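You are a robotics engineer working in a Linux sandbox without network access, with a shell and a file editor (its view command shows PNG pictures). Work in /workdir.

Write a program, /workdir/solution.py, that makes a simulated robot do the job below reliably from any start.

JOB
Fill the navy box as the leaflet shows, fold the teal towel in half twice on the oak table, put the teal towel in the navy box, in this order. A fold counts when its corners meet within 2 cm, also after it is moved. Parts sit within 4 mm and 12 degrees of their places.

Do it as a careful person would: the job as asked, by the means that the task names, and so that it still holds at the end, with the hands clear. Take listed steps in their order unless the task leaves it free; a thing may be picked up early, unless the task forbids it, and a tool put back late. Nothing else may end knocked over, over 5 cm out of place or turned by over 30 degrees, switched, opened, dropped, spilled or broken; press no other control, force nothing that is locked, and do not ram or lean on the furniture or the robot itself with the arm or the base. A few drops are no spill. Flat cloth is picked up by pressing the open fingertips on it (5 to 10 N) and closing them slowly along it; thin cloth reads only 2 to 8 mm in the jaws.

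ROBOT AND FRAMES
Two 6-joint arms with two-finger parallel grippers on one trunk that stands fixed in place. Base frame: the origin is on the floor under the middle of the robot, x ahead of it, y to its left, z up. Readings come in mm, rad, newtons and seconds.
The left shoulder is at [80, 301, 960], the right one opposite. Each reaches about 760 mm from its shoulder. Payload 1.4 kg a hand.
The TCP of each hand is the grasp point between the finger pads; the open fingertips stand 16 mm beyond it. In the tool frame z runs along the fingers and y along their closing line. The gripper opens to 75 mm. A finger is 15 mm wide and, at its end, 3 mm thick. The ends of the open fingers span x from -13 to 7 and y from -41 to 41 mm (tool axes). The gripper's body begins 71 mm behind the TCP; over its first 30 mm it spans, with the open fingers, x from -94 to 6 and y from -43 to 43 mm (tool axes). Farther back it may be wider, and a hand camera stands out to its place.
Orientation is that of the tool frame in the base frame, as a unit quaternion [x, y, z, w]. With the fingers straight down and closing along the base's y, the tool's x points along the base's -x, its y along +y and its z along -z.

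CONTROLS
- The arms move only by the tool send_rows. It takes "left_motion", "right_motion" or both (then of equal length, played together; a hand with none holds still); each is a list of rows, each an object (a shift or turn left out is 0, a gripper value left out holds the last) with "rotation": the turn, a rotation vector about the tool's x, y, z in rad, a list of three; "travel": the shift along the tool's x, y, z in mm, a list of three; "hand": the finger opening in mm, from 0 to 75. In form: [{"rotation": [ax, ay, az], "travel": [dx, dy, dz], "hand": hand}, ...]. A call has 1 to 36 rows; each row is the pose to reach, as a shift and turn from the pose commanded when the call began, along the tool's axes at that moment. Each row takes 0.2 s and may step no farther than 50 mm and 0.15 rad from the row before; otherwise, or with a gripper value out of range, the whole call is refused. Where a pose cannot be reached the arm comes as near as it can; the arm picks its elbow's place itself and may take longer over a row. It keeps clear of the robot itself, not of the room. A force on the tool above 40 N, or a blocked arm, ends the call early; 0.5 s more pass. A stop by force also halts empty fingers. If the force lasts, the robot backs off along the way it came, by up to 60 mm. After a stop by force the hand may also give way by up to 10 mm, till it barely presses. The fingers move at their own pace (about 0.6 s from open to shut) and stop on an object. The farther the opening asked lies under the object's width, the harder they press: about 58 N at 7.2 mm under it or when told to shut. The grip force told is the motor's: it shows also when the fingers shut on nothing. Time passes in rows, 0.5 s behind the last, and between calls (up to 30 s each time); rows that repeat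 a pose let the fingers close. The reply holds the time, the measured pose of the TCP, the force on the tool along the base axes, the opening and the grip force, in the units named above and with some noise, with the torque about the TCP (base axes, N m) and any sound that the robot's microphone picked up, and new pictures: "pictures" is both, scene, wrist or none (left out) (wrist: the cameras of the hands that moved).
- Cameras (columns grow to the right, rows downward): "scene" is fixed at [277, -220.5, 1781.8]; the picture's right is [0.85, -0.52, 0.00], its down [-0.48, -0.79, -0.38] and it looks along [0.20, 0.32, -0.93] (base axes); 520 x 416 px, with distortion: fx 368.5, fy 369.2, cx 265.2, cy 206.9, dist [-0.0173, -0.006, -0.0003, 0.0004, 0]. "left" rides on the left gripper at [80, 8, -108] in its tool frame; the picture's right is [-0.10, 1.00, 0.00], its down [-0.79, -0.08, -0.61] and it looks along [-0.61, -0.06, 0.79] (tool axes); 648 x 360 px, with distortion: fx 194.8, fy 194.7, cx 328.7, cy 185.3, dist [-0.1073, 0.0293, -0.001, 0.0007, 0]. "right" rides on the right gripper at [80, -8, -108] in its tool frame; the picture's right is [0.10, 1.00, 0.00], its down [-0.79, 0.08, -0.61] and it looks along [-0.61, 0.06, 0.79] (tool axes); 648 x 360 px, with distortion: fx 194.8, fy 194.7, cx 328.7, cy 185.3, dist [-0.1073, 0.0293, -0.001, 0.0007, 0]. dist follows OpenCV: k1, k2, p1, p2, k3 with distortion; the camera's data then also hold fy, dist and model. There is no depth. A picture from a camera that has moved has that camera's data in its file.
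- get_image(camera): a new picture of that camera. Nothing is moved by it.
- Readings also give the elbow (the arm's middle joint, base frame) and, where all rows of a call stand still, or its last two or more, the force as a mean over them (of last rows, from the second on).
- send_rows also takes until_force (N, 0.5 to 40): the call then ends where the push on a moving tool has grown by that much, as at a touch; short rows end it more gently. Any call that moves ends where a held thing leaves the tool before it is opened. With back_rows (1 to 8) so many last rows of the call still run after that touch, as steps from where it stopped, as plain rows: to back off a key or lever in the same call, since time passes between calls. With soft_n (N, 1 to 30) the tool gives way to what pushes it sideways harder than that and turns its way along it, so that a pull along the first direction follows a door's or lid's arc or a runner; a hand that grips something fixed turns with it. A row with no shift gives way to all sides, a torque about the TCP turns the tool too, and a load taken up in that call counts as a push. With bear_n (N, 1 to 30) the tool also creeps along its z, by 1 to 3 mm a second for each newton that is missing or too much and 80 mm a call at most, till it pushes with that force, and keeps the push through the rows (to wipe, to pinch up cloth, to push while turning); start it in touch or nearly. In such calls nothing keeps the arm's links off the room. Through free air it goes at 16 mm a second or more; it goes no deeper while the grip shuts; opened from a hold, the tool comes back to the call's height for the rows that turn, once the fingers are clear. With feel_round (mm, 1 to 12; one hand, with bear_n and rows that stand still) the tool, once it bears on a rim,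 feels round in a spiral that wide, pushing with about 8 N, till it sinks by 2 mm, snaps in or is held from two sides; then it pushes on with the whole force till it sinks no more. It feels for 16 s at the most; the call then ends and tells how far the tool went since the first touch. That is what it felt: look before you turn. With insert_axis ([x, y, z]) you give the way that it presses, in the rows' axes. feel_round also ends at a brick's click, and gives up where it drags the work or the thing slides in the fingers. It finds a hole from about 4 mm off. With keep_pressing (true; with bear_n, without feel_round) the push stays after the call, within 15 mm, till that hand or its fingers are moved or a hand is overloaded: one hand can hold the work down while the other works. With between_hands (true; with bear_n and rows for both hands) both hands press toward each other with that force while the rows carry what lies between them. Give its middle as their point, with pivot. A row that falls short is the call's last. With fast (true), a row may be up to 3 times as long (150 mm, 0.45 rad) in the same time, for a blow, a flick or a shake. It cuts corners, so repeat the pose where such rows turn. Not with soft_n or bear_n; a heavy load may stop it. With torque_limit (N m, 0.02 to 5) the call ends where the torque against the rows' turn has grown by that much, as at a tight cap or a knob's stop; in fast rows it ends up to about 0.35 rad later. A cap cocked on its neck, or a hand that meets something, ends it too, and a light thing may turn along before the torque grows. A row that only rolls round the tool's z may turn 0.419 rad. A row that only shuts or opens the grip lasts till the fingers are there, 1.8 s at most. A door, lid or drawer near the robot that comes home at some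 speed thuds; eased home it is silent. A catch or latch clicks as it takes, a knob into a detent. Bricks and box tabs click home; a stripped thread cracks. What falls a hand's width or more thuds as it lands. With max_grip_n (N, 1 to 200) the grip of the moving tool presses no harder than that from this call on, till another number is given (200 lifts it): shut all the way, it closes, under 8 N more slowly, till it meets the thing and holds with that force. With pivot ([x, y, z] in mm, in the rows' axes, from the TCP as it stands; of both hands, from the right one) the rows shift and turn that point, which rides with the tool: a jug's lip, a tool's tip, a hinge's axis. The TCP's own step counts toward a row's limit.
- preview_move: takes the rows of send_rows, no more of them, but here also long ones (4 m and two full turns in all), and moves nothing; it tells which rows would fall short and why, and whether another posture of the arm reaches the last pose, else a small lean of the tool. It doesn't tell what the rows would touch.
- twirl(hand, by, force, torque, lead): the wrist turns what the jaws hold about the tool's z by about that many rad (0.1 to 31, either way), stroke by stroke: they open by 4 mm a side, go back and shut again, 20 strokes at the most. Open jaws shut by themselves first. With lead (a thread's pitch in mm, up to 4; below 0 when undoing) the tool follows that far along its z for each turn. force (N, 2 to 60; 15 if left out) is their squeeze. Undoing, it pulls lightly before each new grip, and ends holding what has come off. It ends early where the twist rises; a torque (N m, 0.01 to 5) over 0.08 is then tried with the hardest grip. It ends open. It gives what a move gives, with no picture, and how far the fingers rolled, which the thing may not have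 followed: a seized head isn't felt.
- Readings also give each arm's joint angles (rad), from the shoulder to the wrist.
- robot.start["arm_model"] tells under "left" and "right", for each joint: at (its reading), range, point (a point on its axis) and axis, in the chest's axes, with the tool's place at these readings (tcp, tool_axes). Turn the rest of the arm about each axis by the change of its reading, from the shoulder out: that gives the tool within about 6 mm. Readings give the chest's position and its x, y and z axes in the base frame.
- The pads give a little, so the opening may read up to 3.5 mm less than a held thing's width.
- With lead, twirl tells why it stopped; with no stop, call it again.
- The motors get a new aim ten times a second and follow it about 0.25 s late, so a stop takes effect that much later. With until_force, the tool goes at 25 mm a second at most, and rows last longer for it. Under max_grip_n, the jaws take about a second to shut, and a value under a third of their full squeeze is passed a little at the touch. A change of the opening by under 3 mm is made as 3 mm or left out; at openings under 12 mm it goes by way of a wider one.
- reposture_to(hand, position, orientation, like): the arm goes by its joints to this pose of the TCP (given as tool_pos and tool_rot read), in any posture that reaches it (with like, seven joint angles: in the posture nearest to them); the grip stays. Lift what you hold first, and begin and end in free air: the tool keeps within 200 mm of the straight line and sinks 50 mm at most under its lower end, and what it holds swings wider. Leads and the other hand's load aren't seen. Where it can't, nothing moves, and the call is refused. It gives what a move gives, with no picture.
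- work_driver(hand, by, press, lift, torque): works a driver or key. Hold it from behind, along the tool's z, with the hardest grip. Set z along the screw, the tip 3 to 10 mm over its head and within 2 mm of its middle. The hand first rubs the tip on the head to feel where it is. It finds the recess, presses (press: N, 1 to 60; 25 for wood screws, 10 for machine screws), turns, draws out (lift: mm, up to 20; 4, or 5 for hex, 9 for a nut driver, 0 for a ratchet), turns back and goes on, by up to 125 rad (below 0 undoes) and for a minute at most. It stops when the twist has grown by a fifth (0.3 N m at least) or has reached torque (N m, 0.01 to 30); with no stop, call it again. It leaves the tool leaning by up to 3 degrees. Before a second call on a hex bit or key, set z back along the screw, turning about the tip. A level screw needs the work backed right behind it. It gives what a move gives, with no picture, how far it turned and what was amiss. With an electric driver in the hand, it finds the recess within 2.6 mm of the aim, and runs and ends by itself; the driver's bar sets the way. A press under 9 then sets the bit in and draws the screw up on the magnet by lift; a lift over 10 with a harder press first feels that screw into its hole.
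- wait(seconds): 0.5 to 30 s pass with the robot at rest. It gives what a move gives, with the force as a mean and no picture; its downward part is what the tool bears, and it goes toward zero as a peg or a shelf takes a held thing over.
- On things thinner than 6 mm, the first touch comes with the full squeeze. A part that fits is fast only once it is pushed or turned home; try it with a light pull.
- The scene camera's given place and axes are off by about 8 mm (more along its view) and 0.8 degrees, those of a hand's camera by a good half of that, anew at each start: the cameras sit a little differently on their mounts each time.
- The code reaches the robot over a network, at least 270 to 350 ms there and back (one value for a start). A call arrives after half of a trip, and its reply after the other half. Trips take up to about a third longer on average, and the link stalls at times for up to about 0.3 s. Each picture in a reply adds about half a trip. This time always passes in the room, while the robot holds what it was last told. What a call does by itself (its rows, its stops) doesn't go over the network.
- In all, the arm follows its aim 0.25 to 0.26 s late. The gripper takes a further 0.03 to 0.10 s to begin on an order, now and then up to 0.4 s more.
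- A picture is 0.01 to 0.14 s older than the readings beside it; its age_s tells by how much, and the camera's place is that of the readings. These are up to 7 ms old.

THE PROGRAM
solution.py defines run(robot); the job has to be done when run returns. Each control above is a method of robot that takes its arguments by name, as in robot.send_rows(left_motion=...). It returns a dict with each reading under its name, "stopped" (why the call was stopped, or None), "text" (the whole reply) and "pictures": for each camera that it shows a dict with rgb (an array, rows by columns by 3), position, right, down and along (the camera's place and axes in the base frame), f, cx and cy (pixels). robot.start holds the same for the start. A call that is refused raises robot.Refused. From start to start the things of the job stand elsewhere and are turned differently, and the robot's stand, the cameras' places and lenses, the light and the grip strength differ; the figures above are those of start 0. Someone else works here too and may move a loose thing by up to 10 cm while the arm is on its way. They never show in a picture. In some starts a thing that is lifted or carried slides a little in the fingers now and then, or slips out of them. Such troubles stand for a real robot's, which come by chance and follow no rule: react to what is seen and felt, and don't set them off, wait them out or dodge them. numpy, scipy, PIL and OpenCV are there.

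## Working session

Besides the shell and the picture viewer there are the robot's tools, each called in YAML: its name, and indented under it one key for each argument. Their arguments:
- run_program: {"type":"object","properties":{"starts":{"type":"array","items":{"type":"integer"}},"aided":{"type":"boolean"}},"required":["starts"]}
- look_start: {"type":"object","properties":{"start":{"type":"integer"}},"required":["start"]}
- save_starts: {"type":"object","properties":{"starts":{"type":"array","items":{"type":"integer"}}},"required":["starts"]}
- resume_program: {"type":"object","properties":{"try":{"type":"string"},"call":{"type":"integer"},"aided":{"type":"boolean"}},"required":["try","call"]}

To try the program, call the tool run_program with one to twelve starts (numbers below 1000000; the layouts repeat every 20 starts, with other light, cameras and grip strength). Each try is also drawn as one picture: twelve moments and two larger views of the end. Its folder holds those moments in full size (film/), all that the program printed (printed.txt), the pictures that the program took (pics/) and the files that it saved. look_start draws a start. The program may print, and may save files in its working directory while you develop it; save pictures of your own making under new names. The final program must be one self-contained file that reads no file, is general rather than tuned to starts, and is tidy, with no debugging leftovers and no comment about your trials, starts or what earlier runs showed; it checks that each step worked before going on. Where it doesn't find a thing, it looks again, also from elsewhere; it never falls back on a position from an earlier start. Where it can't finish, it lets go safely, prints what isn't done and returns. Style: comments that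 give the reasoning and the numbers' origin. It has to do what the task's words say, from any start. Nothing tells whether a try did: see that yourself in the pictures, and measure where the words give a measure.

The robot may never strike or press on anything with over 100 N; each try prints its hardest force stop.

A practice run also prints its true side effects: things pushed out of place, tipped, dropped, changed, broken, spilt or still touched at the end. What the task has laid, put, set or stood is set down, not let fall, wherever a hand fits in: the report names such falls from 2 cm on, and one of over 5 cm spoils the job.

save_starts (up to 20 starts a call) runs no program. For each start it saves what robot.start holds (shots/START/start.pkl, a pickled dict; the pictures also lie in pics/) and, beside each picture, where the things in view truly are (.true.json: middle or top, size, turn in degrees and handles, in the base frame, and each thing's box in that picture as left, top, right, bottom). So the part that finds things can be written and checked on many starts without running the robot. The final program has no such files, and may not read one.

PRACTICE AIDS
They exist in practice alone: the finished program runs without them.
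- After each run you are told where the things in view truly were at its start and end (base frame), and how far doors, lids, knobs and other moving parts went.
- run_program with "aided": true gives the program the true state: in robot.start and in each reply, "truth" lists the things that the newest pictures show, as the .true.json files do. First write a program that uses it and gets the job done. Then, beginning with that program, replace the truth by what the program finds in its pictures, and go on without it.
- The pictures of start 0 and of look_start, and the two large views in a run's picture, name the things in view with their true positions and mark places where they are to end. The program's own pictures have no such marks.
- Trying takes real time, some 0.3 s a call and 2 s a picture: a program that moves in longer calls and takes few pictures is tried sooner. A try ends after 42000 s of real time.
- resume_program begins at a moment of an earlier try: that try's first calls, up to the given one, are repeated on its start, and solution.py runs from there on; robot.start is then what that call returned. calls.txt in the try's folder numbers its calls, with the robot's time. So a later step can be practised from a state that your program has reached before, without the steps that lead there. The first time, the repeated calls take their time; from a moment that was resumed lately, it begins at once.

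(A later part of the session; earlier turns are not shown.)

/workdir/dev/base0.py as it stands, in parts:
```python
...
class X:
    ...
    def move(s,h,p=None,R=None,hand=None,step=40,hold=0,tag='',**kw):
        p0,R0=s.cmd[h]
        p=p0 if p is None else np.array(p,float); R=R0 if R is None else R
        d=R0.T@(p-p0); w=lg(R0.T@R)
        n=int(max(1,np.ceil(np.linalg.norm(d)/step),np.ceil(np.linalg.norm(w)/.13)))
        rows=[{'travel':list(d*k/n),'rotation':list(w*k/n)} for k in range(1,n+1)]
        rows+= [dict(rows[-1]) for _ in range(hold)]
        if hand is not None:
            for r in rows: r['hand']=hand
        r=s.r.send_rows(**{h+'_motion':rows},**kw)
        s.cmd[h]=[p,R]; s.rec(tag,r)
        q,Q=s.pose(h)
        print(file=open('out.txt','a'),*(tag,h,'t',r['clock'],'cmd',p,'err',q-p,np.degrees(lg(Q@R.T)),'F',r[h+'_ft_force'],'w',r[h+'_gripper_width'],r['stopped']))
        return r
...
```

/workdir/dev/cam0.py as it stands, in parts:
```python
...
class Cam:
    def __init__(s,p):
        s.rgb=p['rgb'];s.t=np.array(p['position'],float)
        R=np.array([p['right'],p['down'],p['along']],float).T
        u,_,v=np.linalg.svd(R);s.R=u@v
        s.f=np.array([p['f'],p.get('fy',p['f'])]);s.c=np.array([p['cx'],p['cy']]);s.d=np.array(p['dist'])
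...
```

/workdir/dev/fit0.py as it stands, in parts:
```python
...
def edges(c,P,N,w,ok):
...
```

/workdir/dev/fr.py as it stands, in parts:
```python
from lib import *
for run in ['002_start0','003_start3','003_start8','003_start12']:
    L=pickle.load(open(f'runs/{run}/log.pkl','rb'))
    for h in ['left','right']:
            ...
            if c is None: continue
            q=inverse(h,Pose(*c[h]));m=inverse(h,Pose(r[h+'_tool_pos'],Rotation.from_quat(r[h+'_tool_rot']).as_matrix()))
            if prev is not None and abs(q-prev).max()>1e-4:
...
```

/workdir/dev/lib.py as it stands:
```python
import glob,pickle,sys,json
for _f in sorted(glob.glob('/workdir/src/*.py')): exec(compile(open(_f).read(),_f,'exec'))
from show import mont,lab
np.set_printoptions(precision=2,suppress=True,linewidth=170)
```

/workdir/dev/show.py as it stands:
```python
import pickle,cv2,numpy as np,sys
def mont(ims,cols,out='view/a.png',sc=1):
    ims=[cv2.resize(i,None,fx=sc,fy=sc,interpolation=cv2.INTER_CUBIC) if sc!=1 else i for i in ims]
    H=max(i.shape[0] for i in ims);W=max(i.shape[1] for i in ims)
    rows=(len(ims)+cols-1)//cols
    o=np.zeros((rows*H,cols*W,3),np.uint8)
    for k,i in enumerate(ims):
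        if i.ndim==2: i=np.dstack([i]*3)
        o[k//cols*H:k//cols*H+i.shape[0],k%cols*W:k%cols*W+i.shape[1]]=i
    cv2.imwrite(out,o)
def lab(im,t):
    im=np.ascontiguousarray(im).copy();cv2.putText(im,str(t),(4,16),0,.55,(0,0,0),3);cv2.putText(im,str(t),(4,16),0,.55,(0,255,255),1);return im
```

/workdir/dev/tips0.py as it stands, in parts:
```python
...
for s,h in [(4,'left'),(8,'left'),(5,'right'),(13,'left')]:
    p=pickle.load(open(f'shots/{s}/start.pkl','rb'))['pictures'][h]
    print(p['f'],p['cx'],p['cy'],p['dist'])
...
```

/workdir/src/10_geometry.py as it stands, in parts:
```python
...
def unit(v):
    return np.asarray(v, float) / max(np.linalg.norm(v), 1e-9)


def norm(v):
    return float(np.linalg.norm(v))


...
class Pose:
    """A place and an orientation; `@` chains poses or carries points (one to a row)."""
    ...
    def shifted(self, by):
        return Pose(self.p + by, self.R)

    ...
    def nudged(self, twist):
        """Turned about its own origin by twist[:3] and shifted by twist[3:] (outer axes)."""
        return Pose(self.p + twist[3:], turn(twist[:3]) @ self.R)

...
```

View /workdir/view/a.png

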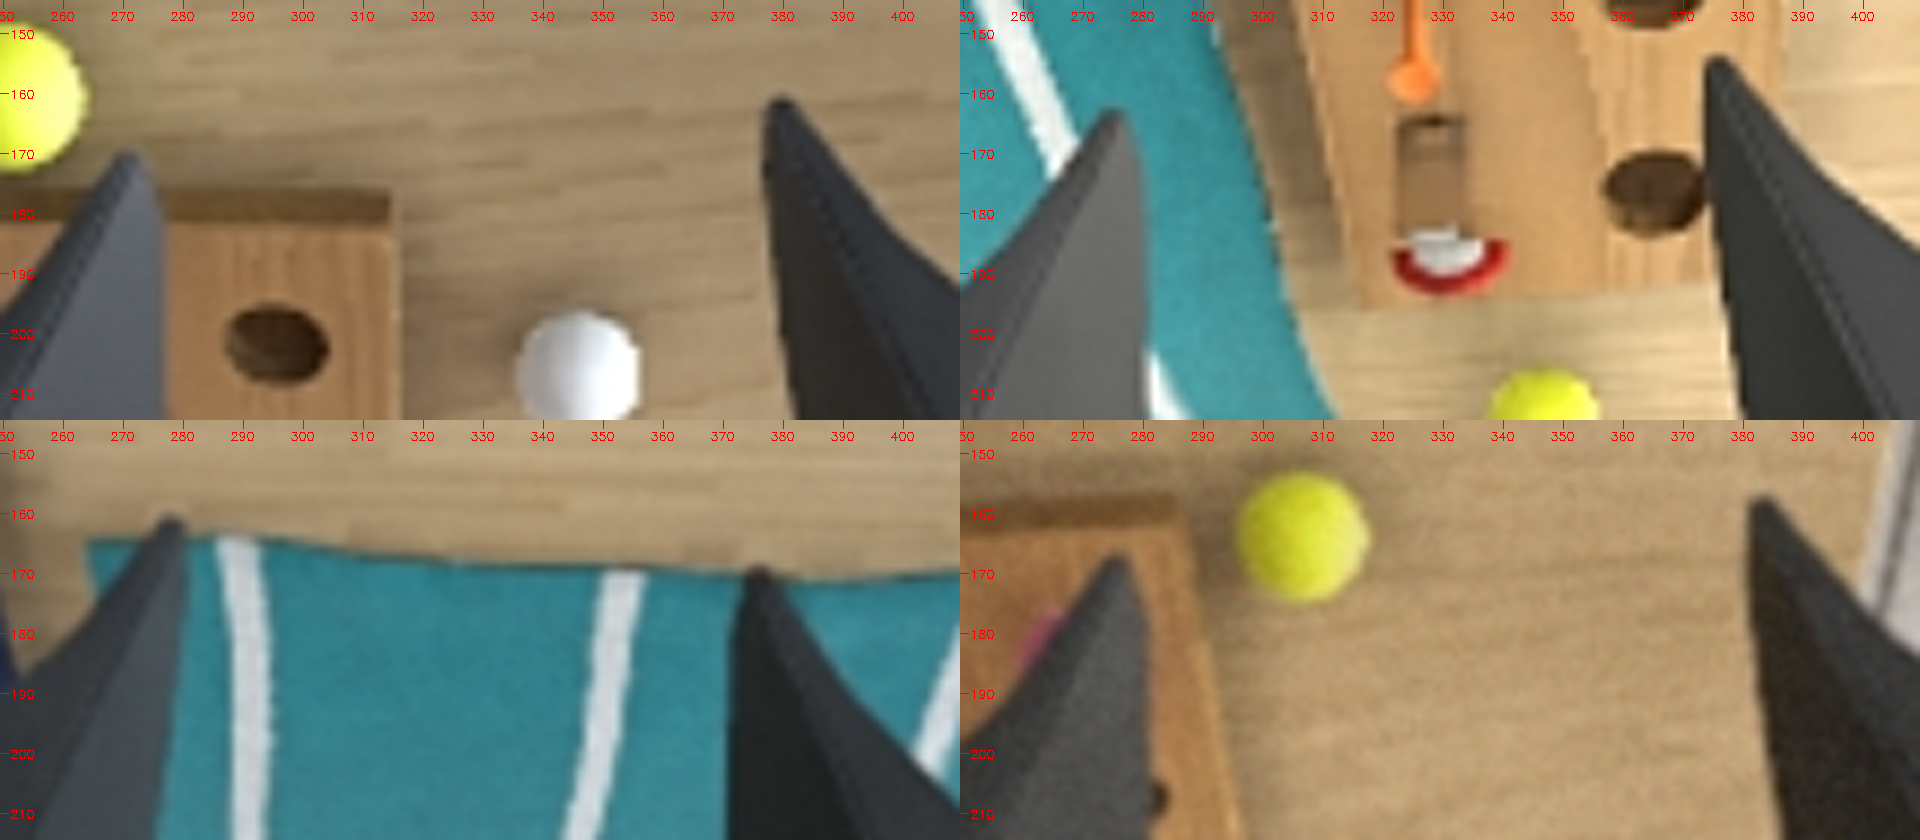

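```bash
cd /workdir; cat > src/20_view.py <<'E'


# ---------------------------------------------------------------- pictures

class View:
    """One picture with its lens; `pose` is the best estimate of where it was taken from."""

    def __init__(self, name, picture):
        self.name = name
        self.rgb = cv2.GaussianBlur(picture["rgb"].astype(np.float32), (0, 0), 0.6)
        axes = np.array([picture["right"], picture["down"], picture["along"]], float).T
        self.told = Pose(picture["position"], Rotation.from_matrix(axes).as_matrix())
        self.pose = self.told
        self.focal = np.array([picture["f"], picture.get("fy", picture["f"])], float)
        self.centre = np.array([picture["cx"], picture["cy"]], float)
        self.lens = np.array(picture.get("dist", np.zeros(5)), float)
        self.size = np.array(self.rgb.shape[1::-1])
        # For a hand's camera: the tool as read and as estimated, its joints and its opening.
        self.read = self.tool = self.joints = self.opening = None

    def _distort(self, n):
        k1, k2, p1, p2, k3 = self.lens
        x, y = n[..., 0], n[..., 1]
        r = x * x + y * y
        gain = 1 + r * (k1 + r * (k2 + r * k3))
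        return np.stack([x * gain + 2 * p1 * x * y + p2 * (r + 2 * x * x),
                         y * gain + 2 * p2 * x * y + p1 * (r + 2 * y * y)], -1)

    def project(self, points, pose=None):
        """Pixels of points; those behind the camera or far off its axis land outside."""
        pose = pose or self.pose
        local = (np.asarray(points, float) - pose.p) @ pose.R
        flat = local[..., :2] / np.maximum(local[..., 2:], 1e-3)
        flat *= np.minimum(1, 2.5 / (np.linalg.norm(flat, axis=-1, keepdims=True) + 1e-9))
        return self._distort(flat) * self.focal + self.centre

    def rays(self, pixels):
        seen = (np.asarray(pixels, float) - self.centre) / self.focal
        flat = seen.copy()
        for _ in range(25):
            flat += 0.6 * (seen - self._distort(flat))
        rays = np.concatenate([flat, np.ones(flat.shape[:-1] + (1,))], -1) @ self.pose.R.T
        return rays / np.linalg.norm(rays, axis=-1, keepdims=True)

    def on_level(self, pixels, z):
        """Where the pixels' rays meet the level plane at height z."""
        rays = self.rays(pixels)
        return self.pose.p + rays * (z - self.pose.p[2]) / np.minimum(rays[..., 2:], -1e-3)

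    def inside(self, pixels, border=2):
        return ((pixels >= border) & (pixels <= self.size - 1 - border)).all(-1)

    def colours(self, pixels):
        """Interpolated colours at an array of pixels; black outside the picture."""
        flat = pixels.reshape(-1, 2).astype(np.float32)
        count = len(flat)
        flat = np.pad(flat, ((0, -count % 1024), (0, 0))).reshape(-1, 1024, 2)
        found = cv2.remap(self.rgb, flat, None, cv2.INTER_LINEAR)
        return found.reshape(-1, 3)[:count].reshape(pixels.shape[:-1] + (3,))

    def scale(self, point):
        """Pixels to a millimetre at this point."""
        return self.focal[0] / norm(point - self.pose.p)


# Colours are told by the ratios of their channels, which the light's brightness leaves alone.
# The bounds are wide enough for the cameras' colour casts.

def channels(rgb):
    return rgb[..., 0], rgb[..., 1], rgb[..., 2]


def is_green(rgb):
    r, g, b = channels(rgb)
    return (g > 1.35 * r) & (g > 1.15 * b) & (g > 22)


def is_wood(rgb):
    r, g, b = channels(rgb)
    return (r > 1.05 * g) & (r < 1.6 * g) & (g > 1.1 * b) & (g > 45)


def is_grey(rgb):
    return rgb.max(-1) - rgb.min(-1) < 0.2 * rgb.max(-1) + 6


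# A contrast rates the colours just inside and just outside a supposed edge. It gives the
# strength of the step and whether these colours can belong to that edge at all.

def hole_in_insert(inner, outer):
    step = outer[..., 1] - inner[..., 1]
    return step, is_green(outer) & (step > 0.12 * outer[..., 1])


def hole_in_block(inner, outer):
    step = outer[..., 0] - inner[..., 0]
    return step, is_wood(outer) & (step > 0.12 * outer[..., 0]) & (inner[..., 0] > inner[..., 2])


def finger_edge(inner, outer):
    step = np.linalg.norm(outer - inner, axis=-1)
    paler = outer.max(-1) > inner.max(-1) + 12
    return step, paler & ~is_grey(outer) & (step > 25)


class Outline:
    """Points on a thing's edges, each with the edge's direction and the way outward."""

    def __init__(self, points, along, outward):
        self.points, self.along, self.outward = points, along, outward

    @classmethod
    def ring(cls, centre, radius, count, axes=np.eye(3)):
        a = (np.arange(count) + 0.5) * 2 * math.pi / count
        outward = np.c_[np.cos(a), np.sin(a), 0 * a] @ axes.T
        return cls(centre + outward * radius, np.cross(axes[:, 2], outward), outward)

    @classmethod
    def line(cls, start, end, count, outward):
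        start, end = np.array(start, float), np.array(end, float)
        share = (np.arange(count)[:, None] + 0.5) / count
        return cls(start + share * (end - start), np.tile(unit(end - start), (count, 1)),
                   np.tile(np.array(outward, float), (count, 1)))

    @classmethod
    def oblong(cls, centre, size_x, size_y, spacing):
        """A level rectangle; corners are left out, as blur rounds them."""
        sides = []
        for out, run, half, length in (((1, 0, 0), (0, 1, 0), size_x / 2, size_y),
                                       ((0, 1, 0), (1, 0, 0), size_y / 2, size_x)):
            reach = np.array(run) * max(length / 2 - 2, 1)
            for outward in (np.array(out), -np.array(out)):
                middle = centre + outward * half
                count = max(2, int(length / spacing))
                sides.append(cls.line(middle - reach, middle + reach, count, outward))
        return cls.joined(sides)

    @classmethod
    def joined(cls, parts):
        return cls(*(np.vstack([getattr(part, name) for part in parts])
                     for name in ("points", "along", "outward")))

    def placed(self, pose):
        return Outline(pose @ self.points, self.along @ pose.R.T, self.outward @ pose.R.T)

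    def drawn(self, view, pose=None):
        """The points' pixels and the outward normals in the picture."""
        pixels = view.project(self.points, pose)
        run = view.project(self.points + self.along * 0.2, pose) - pixels
        out = view.project(self.points + self.outward * 0.2, pose) - pixels
        normals = run[:, ::-1] * [1, -1] / (np.linalg.norm(run, axis=1, keepdims=True) + 1e-9)
        return pixels, normals * np.where((normals * out).sum(1) < 0, -1, 1)[:, None]


def find_edges(view, pixels, normals, reach, contrast):
    """Seek each edge within `reach` pixels along its normal: (pixels found, which count)."""
    fine = 0.25
    steps = np.arange(-reach - 1.25, reach + 1.26, fine)
    colours = view.colours(pixels[:, None] + normals[:, None] * steps[None, :, None])
    strength, fitting = contrast(colours[:, :-10], colours[:, 10:])
    rows = np.arange(len(pixels))
    best = np.clip(np.where(fitting, strength, -1).argmax(1), 1, strength.shape[1] - 2)
    before, peak, after = (strength[rows, best + k] for k in (-1, 0, 1))
    shift = 0.5 * (before - after) / np.minimum(before - 2 * peak + after, -1e-6)
    found = pixels + normals * (steps[best + 5] + np.clip(shift, -1, 1) * fine)[:, None]
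    good = fitting[rows, best] & (peak >= before) & (peak >= after) & view.inside(found, 4)
    return found, good


def edge_support(view, pixels, normals, contrast, gap=2.0):
    """Share of an outline's points at which the picture shows the edge (last axis but one)."""
    _, fitting = contrast(view.colours(pixels - normals * gap), view.colours(pixels + normals * gap))
    return (fitting & view.inside(pixels, 4)).mean(-1)


class Fit:
    """Result of fitting numbers to edges: the numbers, their information, the edges used."""

    def __init__(self, values, information, used):
        self.values, self.information, self.used = values, information, used


EDGE_NOISE = 0.35  # px, scatter of one edge point


def fit_edges(view, draw, sigma, contrast, reaches=(4, 2.5, 1.5, 1.5), start=None):
    """Find the numbers (prior: zero, give or take sigma) for which draw(numbers), an outline's
    pixels and normals, lies on the picture's edges. Hidden stretches count as outliers."""
    sigma = np.asarray(sigma, float)
    values = np.zeros(len(sigma)) if start is None else np.array(start, float)
    for reach in reaches:
        pixels, normals = draw(values)
        found, good = find_edges(view, pixels, normals, reach, contrast)
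        slopes = np.stack([((draw(values + step)[0] - pixels) * normals).sum(1) / step.max()
                           for step in np.diag(sigma * 0.01)], 1)
        gaps = ((found - pixels) * normals).sum(1)
        change = np.zeros(len(sigma))
        for tolerance in np.geomspace(reach, 1.5 * EDGE_NOISE, 6):
            left = gaps - slopes @ change
            weights = good / (1 + (left / tolerance) ** 2) ** 2 / EDGE_NOISE ** 2
            information = slopes.T @ (slopes * weights[:, None])
            change = np.linalg.solve(information + np.diag(sigma ** -2),
                                     slopes.T @ (weights * gaps) - values / sigma ** 2)
        values = values + change
    return Fit(values, information, good & (np.abs(gaps - slopes @ change) < 2.5 * EDGE_NOISE))
E
cat > dev/tips1.py <<'E'
from lib import *
# learn a finger silhouette template in the plane x=-3+0.47(z-16)
V=[]
for s in range(20):
    d=pickle.load(open(f'shots/{s}/start.pkl','rb'))
    for h in('left','right'):
        v=View(h,d['pictures'][h]);T=Pose(d[h+'_tool_pos'],Rotation.from_quat(d[h+'_tool_rot']).as_matrix())
        v.pose=T.inv()@v.told;v.w=d[h+'_gripper_width'];V.append(v)
print(V[0].pose.p,V[1].pose.p)
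def P3(y,z): return np.array([-3+.47*(z-16),y,z])
def back(v,uv):
    r=v.rays(np.array(uv,float));n=np.array([1,0,-.47]);return v.pose.p+r*((P3(0,16)-v.pose.p)@n/(r@n))[:,None]
print(back(V[27-1],[[381.5,200],[381,170],[381,160],[383.5,157],[386,158.5],[396,172],[410,184]]))
def templ(T,w):
    O=[]
    for sg in(1,-1):
        for (a,b,n) in zip(T[:-1],T[1:],[7,3,2,2,6,5]):
            d=unit(P3(*b)-P3(*a));o=np.cross(d,[1,0,-.47]);
            A=P3(sg*(a[0]+w/2),a[1]);B=P3(sg*(b[0]+w/2),b[1])
            O.append(Outline.line(A,B,n,-o*[1,sg,1]))
    return Outline.joined(O)
T0=back(V[26],[[384,200],[381,170],[381,160],[383.5,157],[386,158.5],[396,172],[410,184]])[:,1:];T0[:,0]-=T0[2,0]
T=T0.copy()
for it in range(5):
    F=[];obs=[]
    for v in V:
        O=templ(T,v.w);px,nr=O.drawn(v)
        g=np.arange(-12,12.1,1);D=np.stack(np.meshgrid(g,g),-1).reshape(-1,2);n=len(px)//2
        sh=[D[edge_support(v,px[k]+D[:,None],nr[k],finger_edge,1.5).argmax()] for k in(slice(0,n),slice(n,None))]
        tgt=px+np.repeat(sh,n,0)
        s0=least_squares(lambda x:(v.project(O.points,v.pose.shifted(x))-tgt).ravel(),np.zeros(3)).x
        f=fit_edges(v,lambda x:O.drawn(v,v.pose.nudged(x)),[.008]*3+[8]*3,finger_edge,start=np.r_[0,0,0,s0])
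        if f.used[:n].sum()>14 and f.used[n:].sum()>14:
            pose=v.pose.nudged(f.values);px,nr=O.drawn(v,pose);fd,good=find_edges(v,px,nr,1.5,finger_edge)
            obs.append((v,f.values,fd,nr,good));F.append(np.r_[v.pose.R.T@f.values[3:],f.values[3:],f.used.sum()])
    def res(x):
        Tn=T+x[:14].reshape(7,2);o=[x[:14]/3]
        for k,(v,val,fd,nr,good) in enumerate(obs):
            y=val+np.r_[x[14+6*k:][:3]*.01,x[14+6*k:][3:6]]
            o+=[((v.project(templ(Tn,v.w).points,v.pose.nudged(y))-fd)*nr).sum(1)[good]/.35,y[:3]/.006,y[3:]/4]
        return np.concatenate(o)
    if it<4:
        s=least_squares(res,np.zeros(14+6*len(obs)),loss='soft_l1',max_nfev=4);T=T+s.x[:14].reshape(7,2)
    F=np.array(F);print(len(F),np.median(abs(s.fun))*.35,F.mean(0),F.std(0))
print(T)
ims=[]
for v,val,fd,nr,good in obs[:6]:
    im=cv2.resize(v.rgb[145:215,250:410,::-1].astype(np.uint8),None,fx=4,fy=4,interpolation=cv2.INTER_CUBIC)
    for p in templ(T,v.w).drawn(v,v.pose.nudged(val))[0]: cv2.circle(im,tuple(((p-[250,145]+.5)*4).astype(int)),1,(0,0,255))
    ims.append(im)
mont(ims,3)
E
time python3 dev/tips1.py
```

```text
[  78.8     8.17 -107.53] [  80.77   -6.85 -107.15]
[[-14.3   35.65  -8.03]
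 [ -4.1   39.18  13.66]
 [ -0.32  40.66  21.69]
 [  0.77  43.04  24.03]
 [  0.11  44.7   22.61]
 [ -5.25  49.88  11.21]
 [ -9.82  57.86   1.49]]
9 0.1992794463129808 [ 0.77  0.79  2.87 -2.15  0.66  1.79 35.56] [2.68 1.61 5.41 3.39 2.97 4.46 2.54]
21 0.23798476042289818 [ 0.11  0.06  4.03 -2.38 -0.01  3.15 37.43] [2.38 2.03 4.58 2.95 2.53 4.04 2.54]
23 0.20688059933324113 [-0.1   0.26  4.46 -2.85 -0.15  3.37 36.39] [2.46 2.19 4.73 3.56 2.44 3.87 3.16]
21 0.2048110601732505 [ 0.04  0.04  3.36 -2.01 -0.11  2.63 36.29] [1.97 1.76 4.81 2.98 2.   4.18 3.15]
20 0.2048110601732505 [-0.08  0.18  2.61 -1.69 -0.22  1.96 36.35] [1.81 1.59 4.83 2.97 1.81 4.14 2.69]
[[-2.45 -9.26]
 [-1.04 14.04]
 [ 1.25 22.74]
 [ 3.24 23.29]
 [ 4.37 22.6 ]
 [13.31  7.24]
 [18.19  1.58]]
real	0m28.230s
user	0m28.841s
sys	0m0.253s
```

View /workdir/view/a.png

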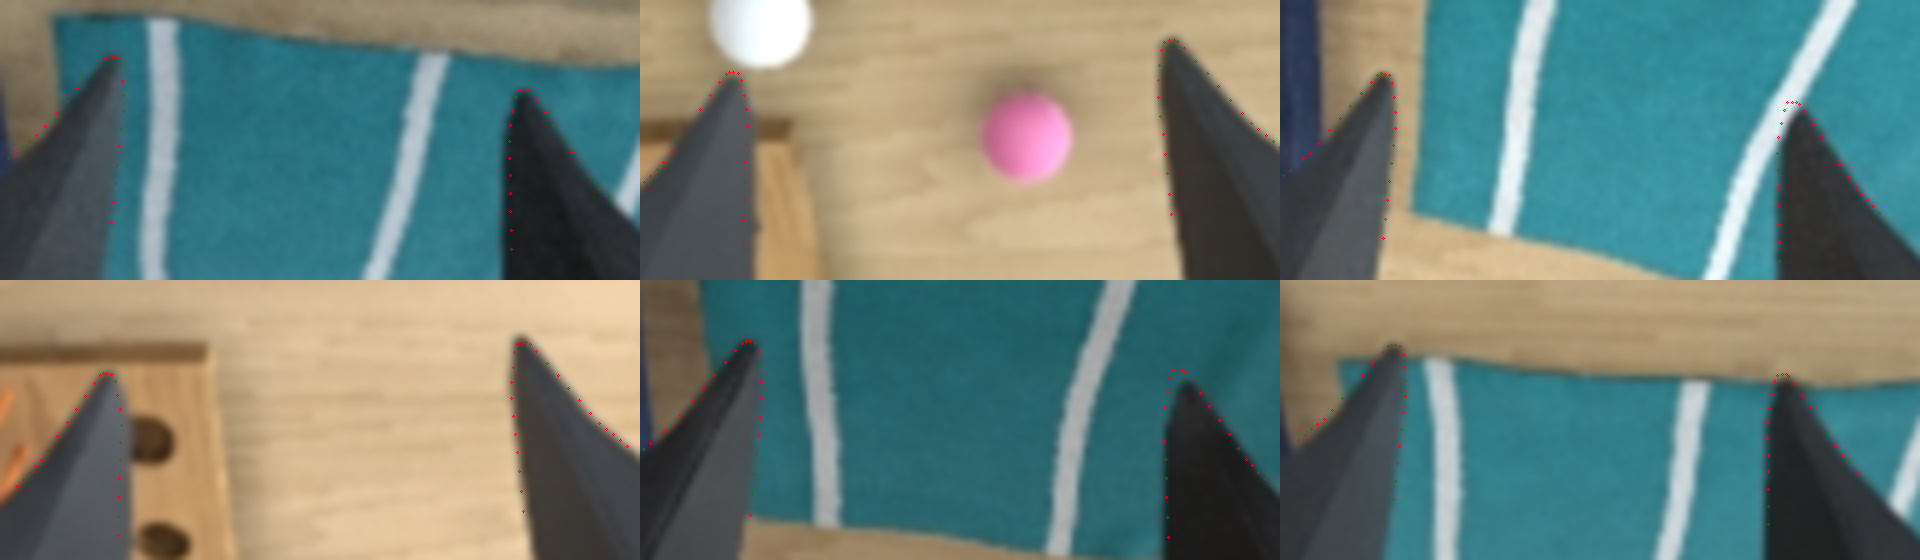

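```bash
cd /workdir; cat > dev/tips1.py <<'E'
from lib import *
V=[]
for s in range(20):
    d=pickle.load(open(f'shots/{s}/start.pkl','rb'))
    for h in('left','right'):
        v=View(h,d['pictures'][h]);T=Pose(d[h+'_tool_pos'],Rotation.from_quat(d[h+'_tool_rot']).as_matrix())
        v.pose=T.inv()@v.told;v.w=d[h+'_gripper_width'];V.append(v)
A=np.array([v.pose.p for v in V]);print(A[::2].mean(0),A[::2].std(0),A[1::2].mean(0),A[1::2].std(0))
# template in the plane z=16 of the finger's end: (x, y beyond the half opening)
def P3(x,y): return np.array([x,y,16.])
def templ(T,w):
    O=[]
    for sg in(1,-1):
        for (a,b,n) in zip(T[:-1],T[1:],[5,3,2,2,3,5]):
            d=unit(P3(*b)-P3(*a));o=np.cross(d,[0,0,1])
            O.append(Outline.line(P3(a[0],sg*(a[1]+w/2)),P3(b[0],sg*(b[1]+w/2)),n,o*[1,sg,1]))
    return Outline.joined(O)
T=np.array([[-13,1.],[0,0],[5.5,.3],[7,1.8],[5.5,3.5],[0,7],[-11,15]])
for it in range(6):
    F=[];obs=[]
    for v in V:
        O=templ(T,v.w);px,nr=O.drawn(v)
        g=np.arange(-12,12.1,1);D=np.stack(np.meshgrid(g,g),-1).reshape(-1,2);n=len(px)//2
        sh=[]
        for k in(slice(0,n),slice(n,None)):
            p=px[k]+D[:,None];st,ok=finger_edge(v.colours(p-nr[k]*1.2),v.colours(p+nr[k]*1.2));sh.append(D[(np.sqrt(st)*ok).sum(1).argmax()])
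        tgt=px+np.repeat(sh,n,0)
        s0=least_squares(lambda x:(v.project(O.points,v.pose.shifted(x))-tgt).ravel(),np.zeros(3)).x
        f=fit_edges(v,lambda x:O.drawn(v,v.pose.nudged(x)),[.008]*3+[8]*3,finger_edge,reaches=(3,2,1.5),start=np.r_[0,0,0,s0])
        if min(f.used[:n].sum(),f.used[n:].sum())>(8 if it<2 else 13):
            pose=v.pose.nudged(f.values);px,nr=O.drawn(v,pose);fd,good=find_edges(v,px,nr,2,finger_edge)
            obs.append((v,f.values,fd,nr,good));F.append(np.r_[v.pose.R.T@f.values[3:],f.values[3:],f.used.sum()])
    def res(x):
        Tn=T+x[:14].reshape(7,2);o=[x[:14]/2,[(Tn[0,0]+13)*9,(Tn[1,0])*9,Tn[5,0]*9,(Tn[6,0]+11)*9]]
        for k,(v,val,fd,nr,good) in enumerate(obs):
            y=val+np.r_[x[14+6*k:][:3]*.01,x[14+6*k:][3:6]]
            o+=[((v.project(templ(Tn,v.w).points,v.pose.nudged(y))-fd)*nr).sum(1)[good]/.35,y[:3]/.006,y[3:]/5]
        return np.concatenate(o)
    if it<5:
        s=least_squares(res,np.zeros(14+6*len(obs)),loss='soft_l1',max_nfev=5);T=T+s.x[:14].reshape(7,2)
    F=np.array(F);print(len(F),np.median(abs(s.fun))*.35,F.mean(0),F.std(0))
print(T)
ims=[]
for v,val,fd,nr,good in obs[:9]:
    im=cv2.resize(v.rgb[145:195,250:410,::-1].astype(np.uint8),None,fx=4,fy=4,interpolation=cv2.INTER_CUBIC)
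    for p in templ(T,v.w).drawn(v,v.pose.nudged(val))[0]: cv2.circle(im,tuple(((p-[250,145]+.5)*4).astype(int)),1,(0,0,255))
    ims.append(im)
mont(ims,3)
E
time python3 dev/tips1.py
```

```text
[  78.86    8.05 -107.35] [0.19 0.22 0.19] [  80.39   -7.   -106.94] [0.3  0.24 0.27]
28 0.18146767506314296 [-0.77 -0.72 -0.72  0.96 -0.82 -0.13 28.39] [2.53 2.19 5.07 3.44 2.54 4.32 2.98]
30 0.2102269790240274 [-0.41 -1.93  0.96  0.92 -0.45  1.94 30.73] [2.25 2.27 4.99 3.29 2.23 4.4  3.28]
14 0.2113586800936843 [-0.11 -2.29 -0.15  2.01 -0.16  1.28 33.21] [2.28 1.3  4.81 2.8  2.17 4.12 2.01]
16 0.2383686374778401 [-0.45 -3.47  1.36  2.05 -0.38  3.2  32.81] [2.6  1.71 3.62 2.22 2.53 3.31 2.53]
17 0.2372867885421746 [-0.52 -3.47  0.41  2.64 -0.48  2.45 32.65] [2.54 1.4  3.59 2.22 2.39 3.15 2.81]
17 0.2372867885421746 [-0.44 -3.4   0.43  2.56 -0.32  2.42 32.41] [2.53 1.87 3.53 2.33 2.42 3.24 2.79]
[[-13.     1.6 ]
 [ -0.    -0.77]
 [  9.05  -0.5 ]
 [  9.68   1.26]
 [  8.78   2.54]
 [ -0.01   9.85]
 [-11.01  19.69]]
real	0m46.632s
user	0m48.698s
sys	0m0.171s
```

View /workdir/view/a.png

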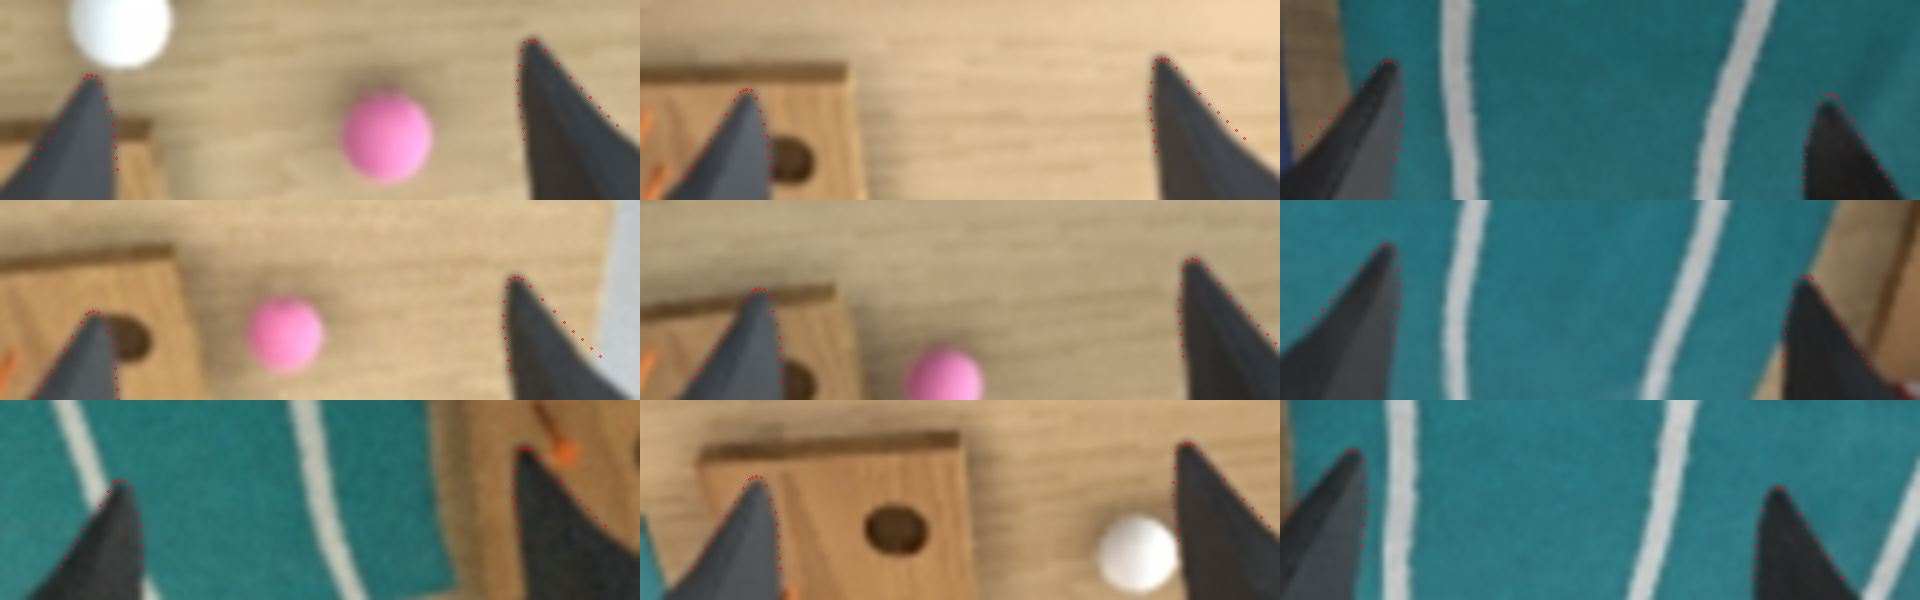

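```bash
cd /workdir; cat > dev/tips1.py <<'E'
from lib import *
from scipy.sparse import lil_matrix
G={}
def add(s,d,h):
    v=View(h,d['pictures'][h]);T=Pose(d[h+'_tool_pos'],Rotation.from_quat(d[h+'_tool_rot']).as_matrix())
    v.pose=T.inv()@v.told;v.w=d[h+'_gripper_width']
    if (s,h) in G: v.pose=G[s,h][0].pose
    G.setdefault((s,h),[]).append(v)
for s in range(20):
    d=pickle.load(open(f'shots/{s}/start.pkl','rb'))
    for h in('left','right'): add(s,d,h)
for s,run in [(0,'002_start0'),(3,'003_start3'),(8,'003_start8'),(12,'003_start12')]:
    for t,c,r in pickle.load(open(f'runs/{run}/log.pkl','rb')):
        for h in r['pictures']:
            if h!='scene' and r[h+'_gripper_width']>5 and t!='start' and len(G[s,h])<9: add(s,r,h)
NS=[5,3,2,2,3,5]
def templ(T,w):
    O=[]
    for sg in(1,-1):
        for (a,b,n,o) in zip(T[:-1],T[1:],NS,[(0,-1,0),(0,-1,0),(1,-1,0),(1,1,0),(0,1,0),(0,1,0)]):
            f=lambda p:(p+[0,w/2,0])*[1,sg,1]
            O.append(Outline.line(f(a),f(b),n,np.array(o)*[1,sg,1]))
    return Outline.joined(O)
T=np.array([[-10,0,4],[-1,0,13],[6.5,0,16],[7.7,1.5,16],[6.5,3,16],[4,5,10],[1,9,-1.]]);T00=T.copy()
X={}
for it in range(6):
    F=[];obs=[]
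    for key,vs in G.items():
        v=vs[0];O=templ(T,v.w);px,nr=O.drawn(v)
        g=np.arange(-12,12.1,1);D=np.stack(np.meshgrid(g,g),-1).reshape(-1,2);n=len(px)//2
        sh=[]
        for k in(slice(0,n),slice(n,None)):
            p=px[k]+D[:,None];st,ok=finger_edge(v.colours(p-nr[k]*1.2),v.colours(p+nr[k]*1.2));sh.append(D[(np.sqrt(st)*ok).sum(1).argmax()])
        tgt=px+np.repeat(sh,n,0)
        s0=least_squares(lambda x:(v.project(O.points,v.pose.shifted(x))-tgt).ravel(),np.zeros(3)).x
        f=fit_edges(v,lambda x:O.drawn(v,v.pose.nudged(x)),[.008]*3+[8]*3,finger_edge,reaches=(3,2,1.5),start=np.r_[0,0,0,s0])
        if min(f.used[:n].sum(),f.used[n:].sum())>(8 if it<2 else 13):
            oo=[]
            for v in vs:
                px,nr=templ(T,v.w).drawn(v,v.pose.nudged(f.values));fd,good=find_edges(v,px,nr,2,finger_edge);oo.append((v,fd,nr,good))
            obs.append((f.values,oo));F.append(np.r_[v.pose.R.T@f.values[3:],f.values[3:],f.used.sum(),key[1]=='left'])
    def res(x,T=T):
        Tn=T+x[:21].reshape(7,3);o=[(Tn-T00).ravel()/5,(Tn[2:5,2]-16)*5];cache={}
        for k,(val,oo) in enumerate(obs):
            y=val+np.r_[x[21+6*k:][:3]*.01,x[21+6*k:][3:6]];pose=oo[0][0].pose.nudged(y)
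            o+=[y[:3]/.006,y[3:]/4]
            for v,fd,nr,good in oo:
                w=round(v.w,1)
                if w not in cache: cache[w]=templ(Tn,w).points
                o.append(((v.project(cache[w],pose)-fd)*nr).sum(1)[good]/.35)
        return np.concatenate(o)
    if it<5:
        s=least_squares(res,np.zeros(21+6*len(obs)),loss='soft_l1',max_nfev=4);T=T+s.x[:21].reshape(7,3)
    F=np.array(F);print(len(F),np.median(abs(s.fun))*.35,F.mean(0),F.std(0))
print(T,F[F[:,-1]>0].mean(0),F[F[:,-1]==0].mean(0))
ims=[]
for val,oo in obs[:9]:
    v=oo[0][0]
    im=cv2.resize(v.rgb[145:195,250:410,::-1].astype(np.uint8),None,fx=4,fy=4,interpolation=cv2.INTER_CUBIC)
    for p in templ(T,v.w).drawn(v,v.pose.nudged(val))[0]: cv2.circle(im,tuple(((p-[250,145]+.5)*4).astype(int)),1,(0,0,255))
    ims.append(im)
mont(ims,3)
E
time python3 dev/tips1.py
```

```text
19 0.22677529694586893 [-0.48  0.86 -3.62  1.52 -0.63 -3.39 22.32  0.42] [2.39 2.37 4.68 3.26 2.43 4.08 1.81 0.49]
33 0.16171482808385368 [-0.75  1.02 -2.52  0.68 -0.84 -2.62 28.97  0.52] [2.59 2.46 5.51 3.77 2.56 4.73 3.41 0.5 ]
28 0.13205914478729786 [-0.5   0.43 -2.42  1.12 -0.51 -2.17 36.18  0.57] [2.44 2.28 5.09 3.36 2.41 4.48 2.48 0.49]
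28 0.12723825144602605 [-0.44 -0.2  -1.67  1.16 -0.45 -1.2  36.36  0.57] [2.41 2.31 5.1  3.36 2.38 4.5  2.32 0.49]
28 0.12262263729575769 [-0.44 -0.8  -0.77  1.08 -0.45 -0.12 36.46  0.57] [2.4  2.29 5.11 3.37 2.38 4.49 2.21 0.49]
29 0.12262263729575769 [-0.46 -0.78  0.07  0.55 -0.48  0.53 36.17  0.55] [2.37 2.29 5.   3.3  2.34 4.42 2.53 0.5 ]
[[-11.75   0.09   8.84]
 [ -4.62   0.13  16.77]
 [  5.07   0.22  16.23]
 [  6.1    1.59  15.97]
 [  5.89   2.81  15.35]
 [  6.12   3.22  12.19]
 [  5.87   5.89  -1.58]] [-0.19 -0.8   0.51  0.34 -0.16  0.9  36.25  1.  ] [-0.8  -0.76 -0.48  0.81 -0.89  0.09 36.08  0.  ]
real	0m22.912s
user	0m25.909s
sys	0m0.372s
```

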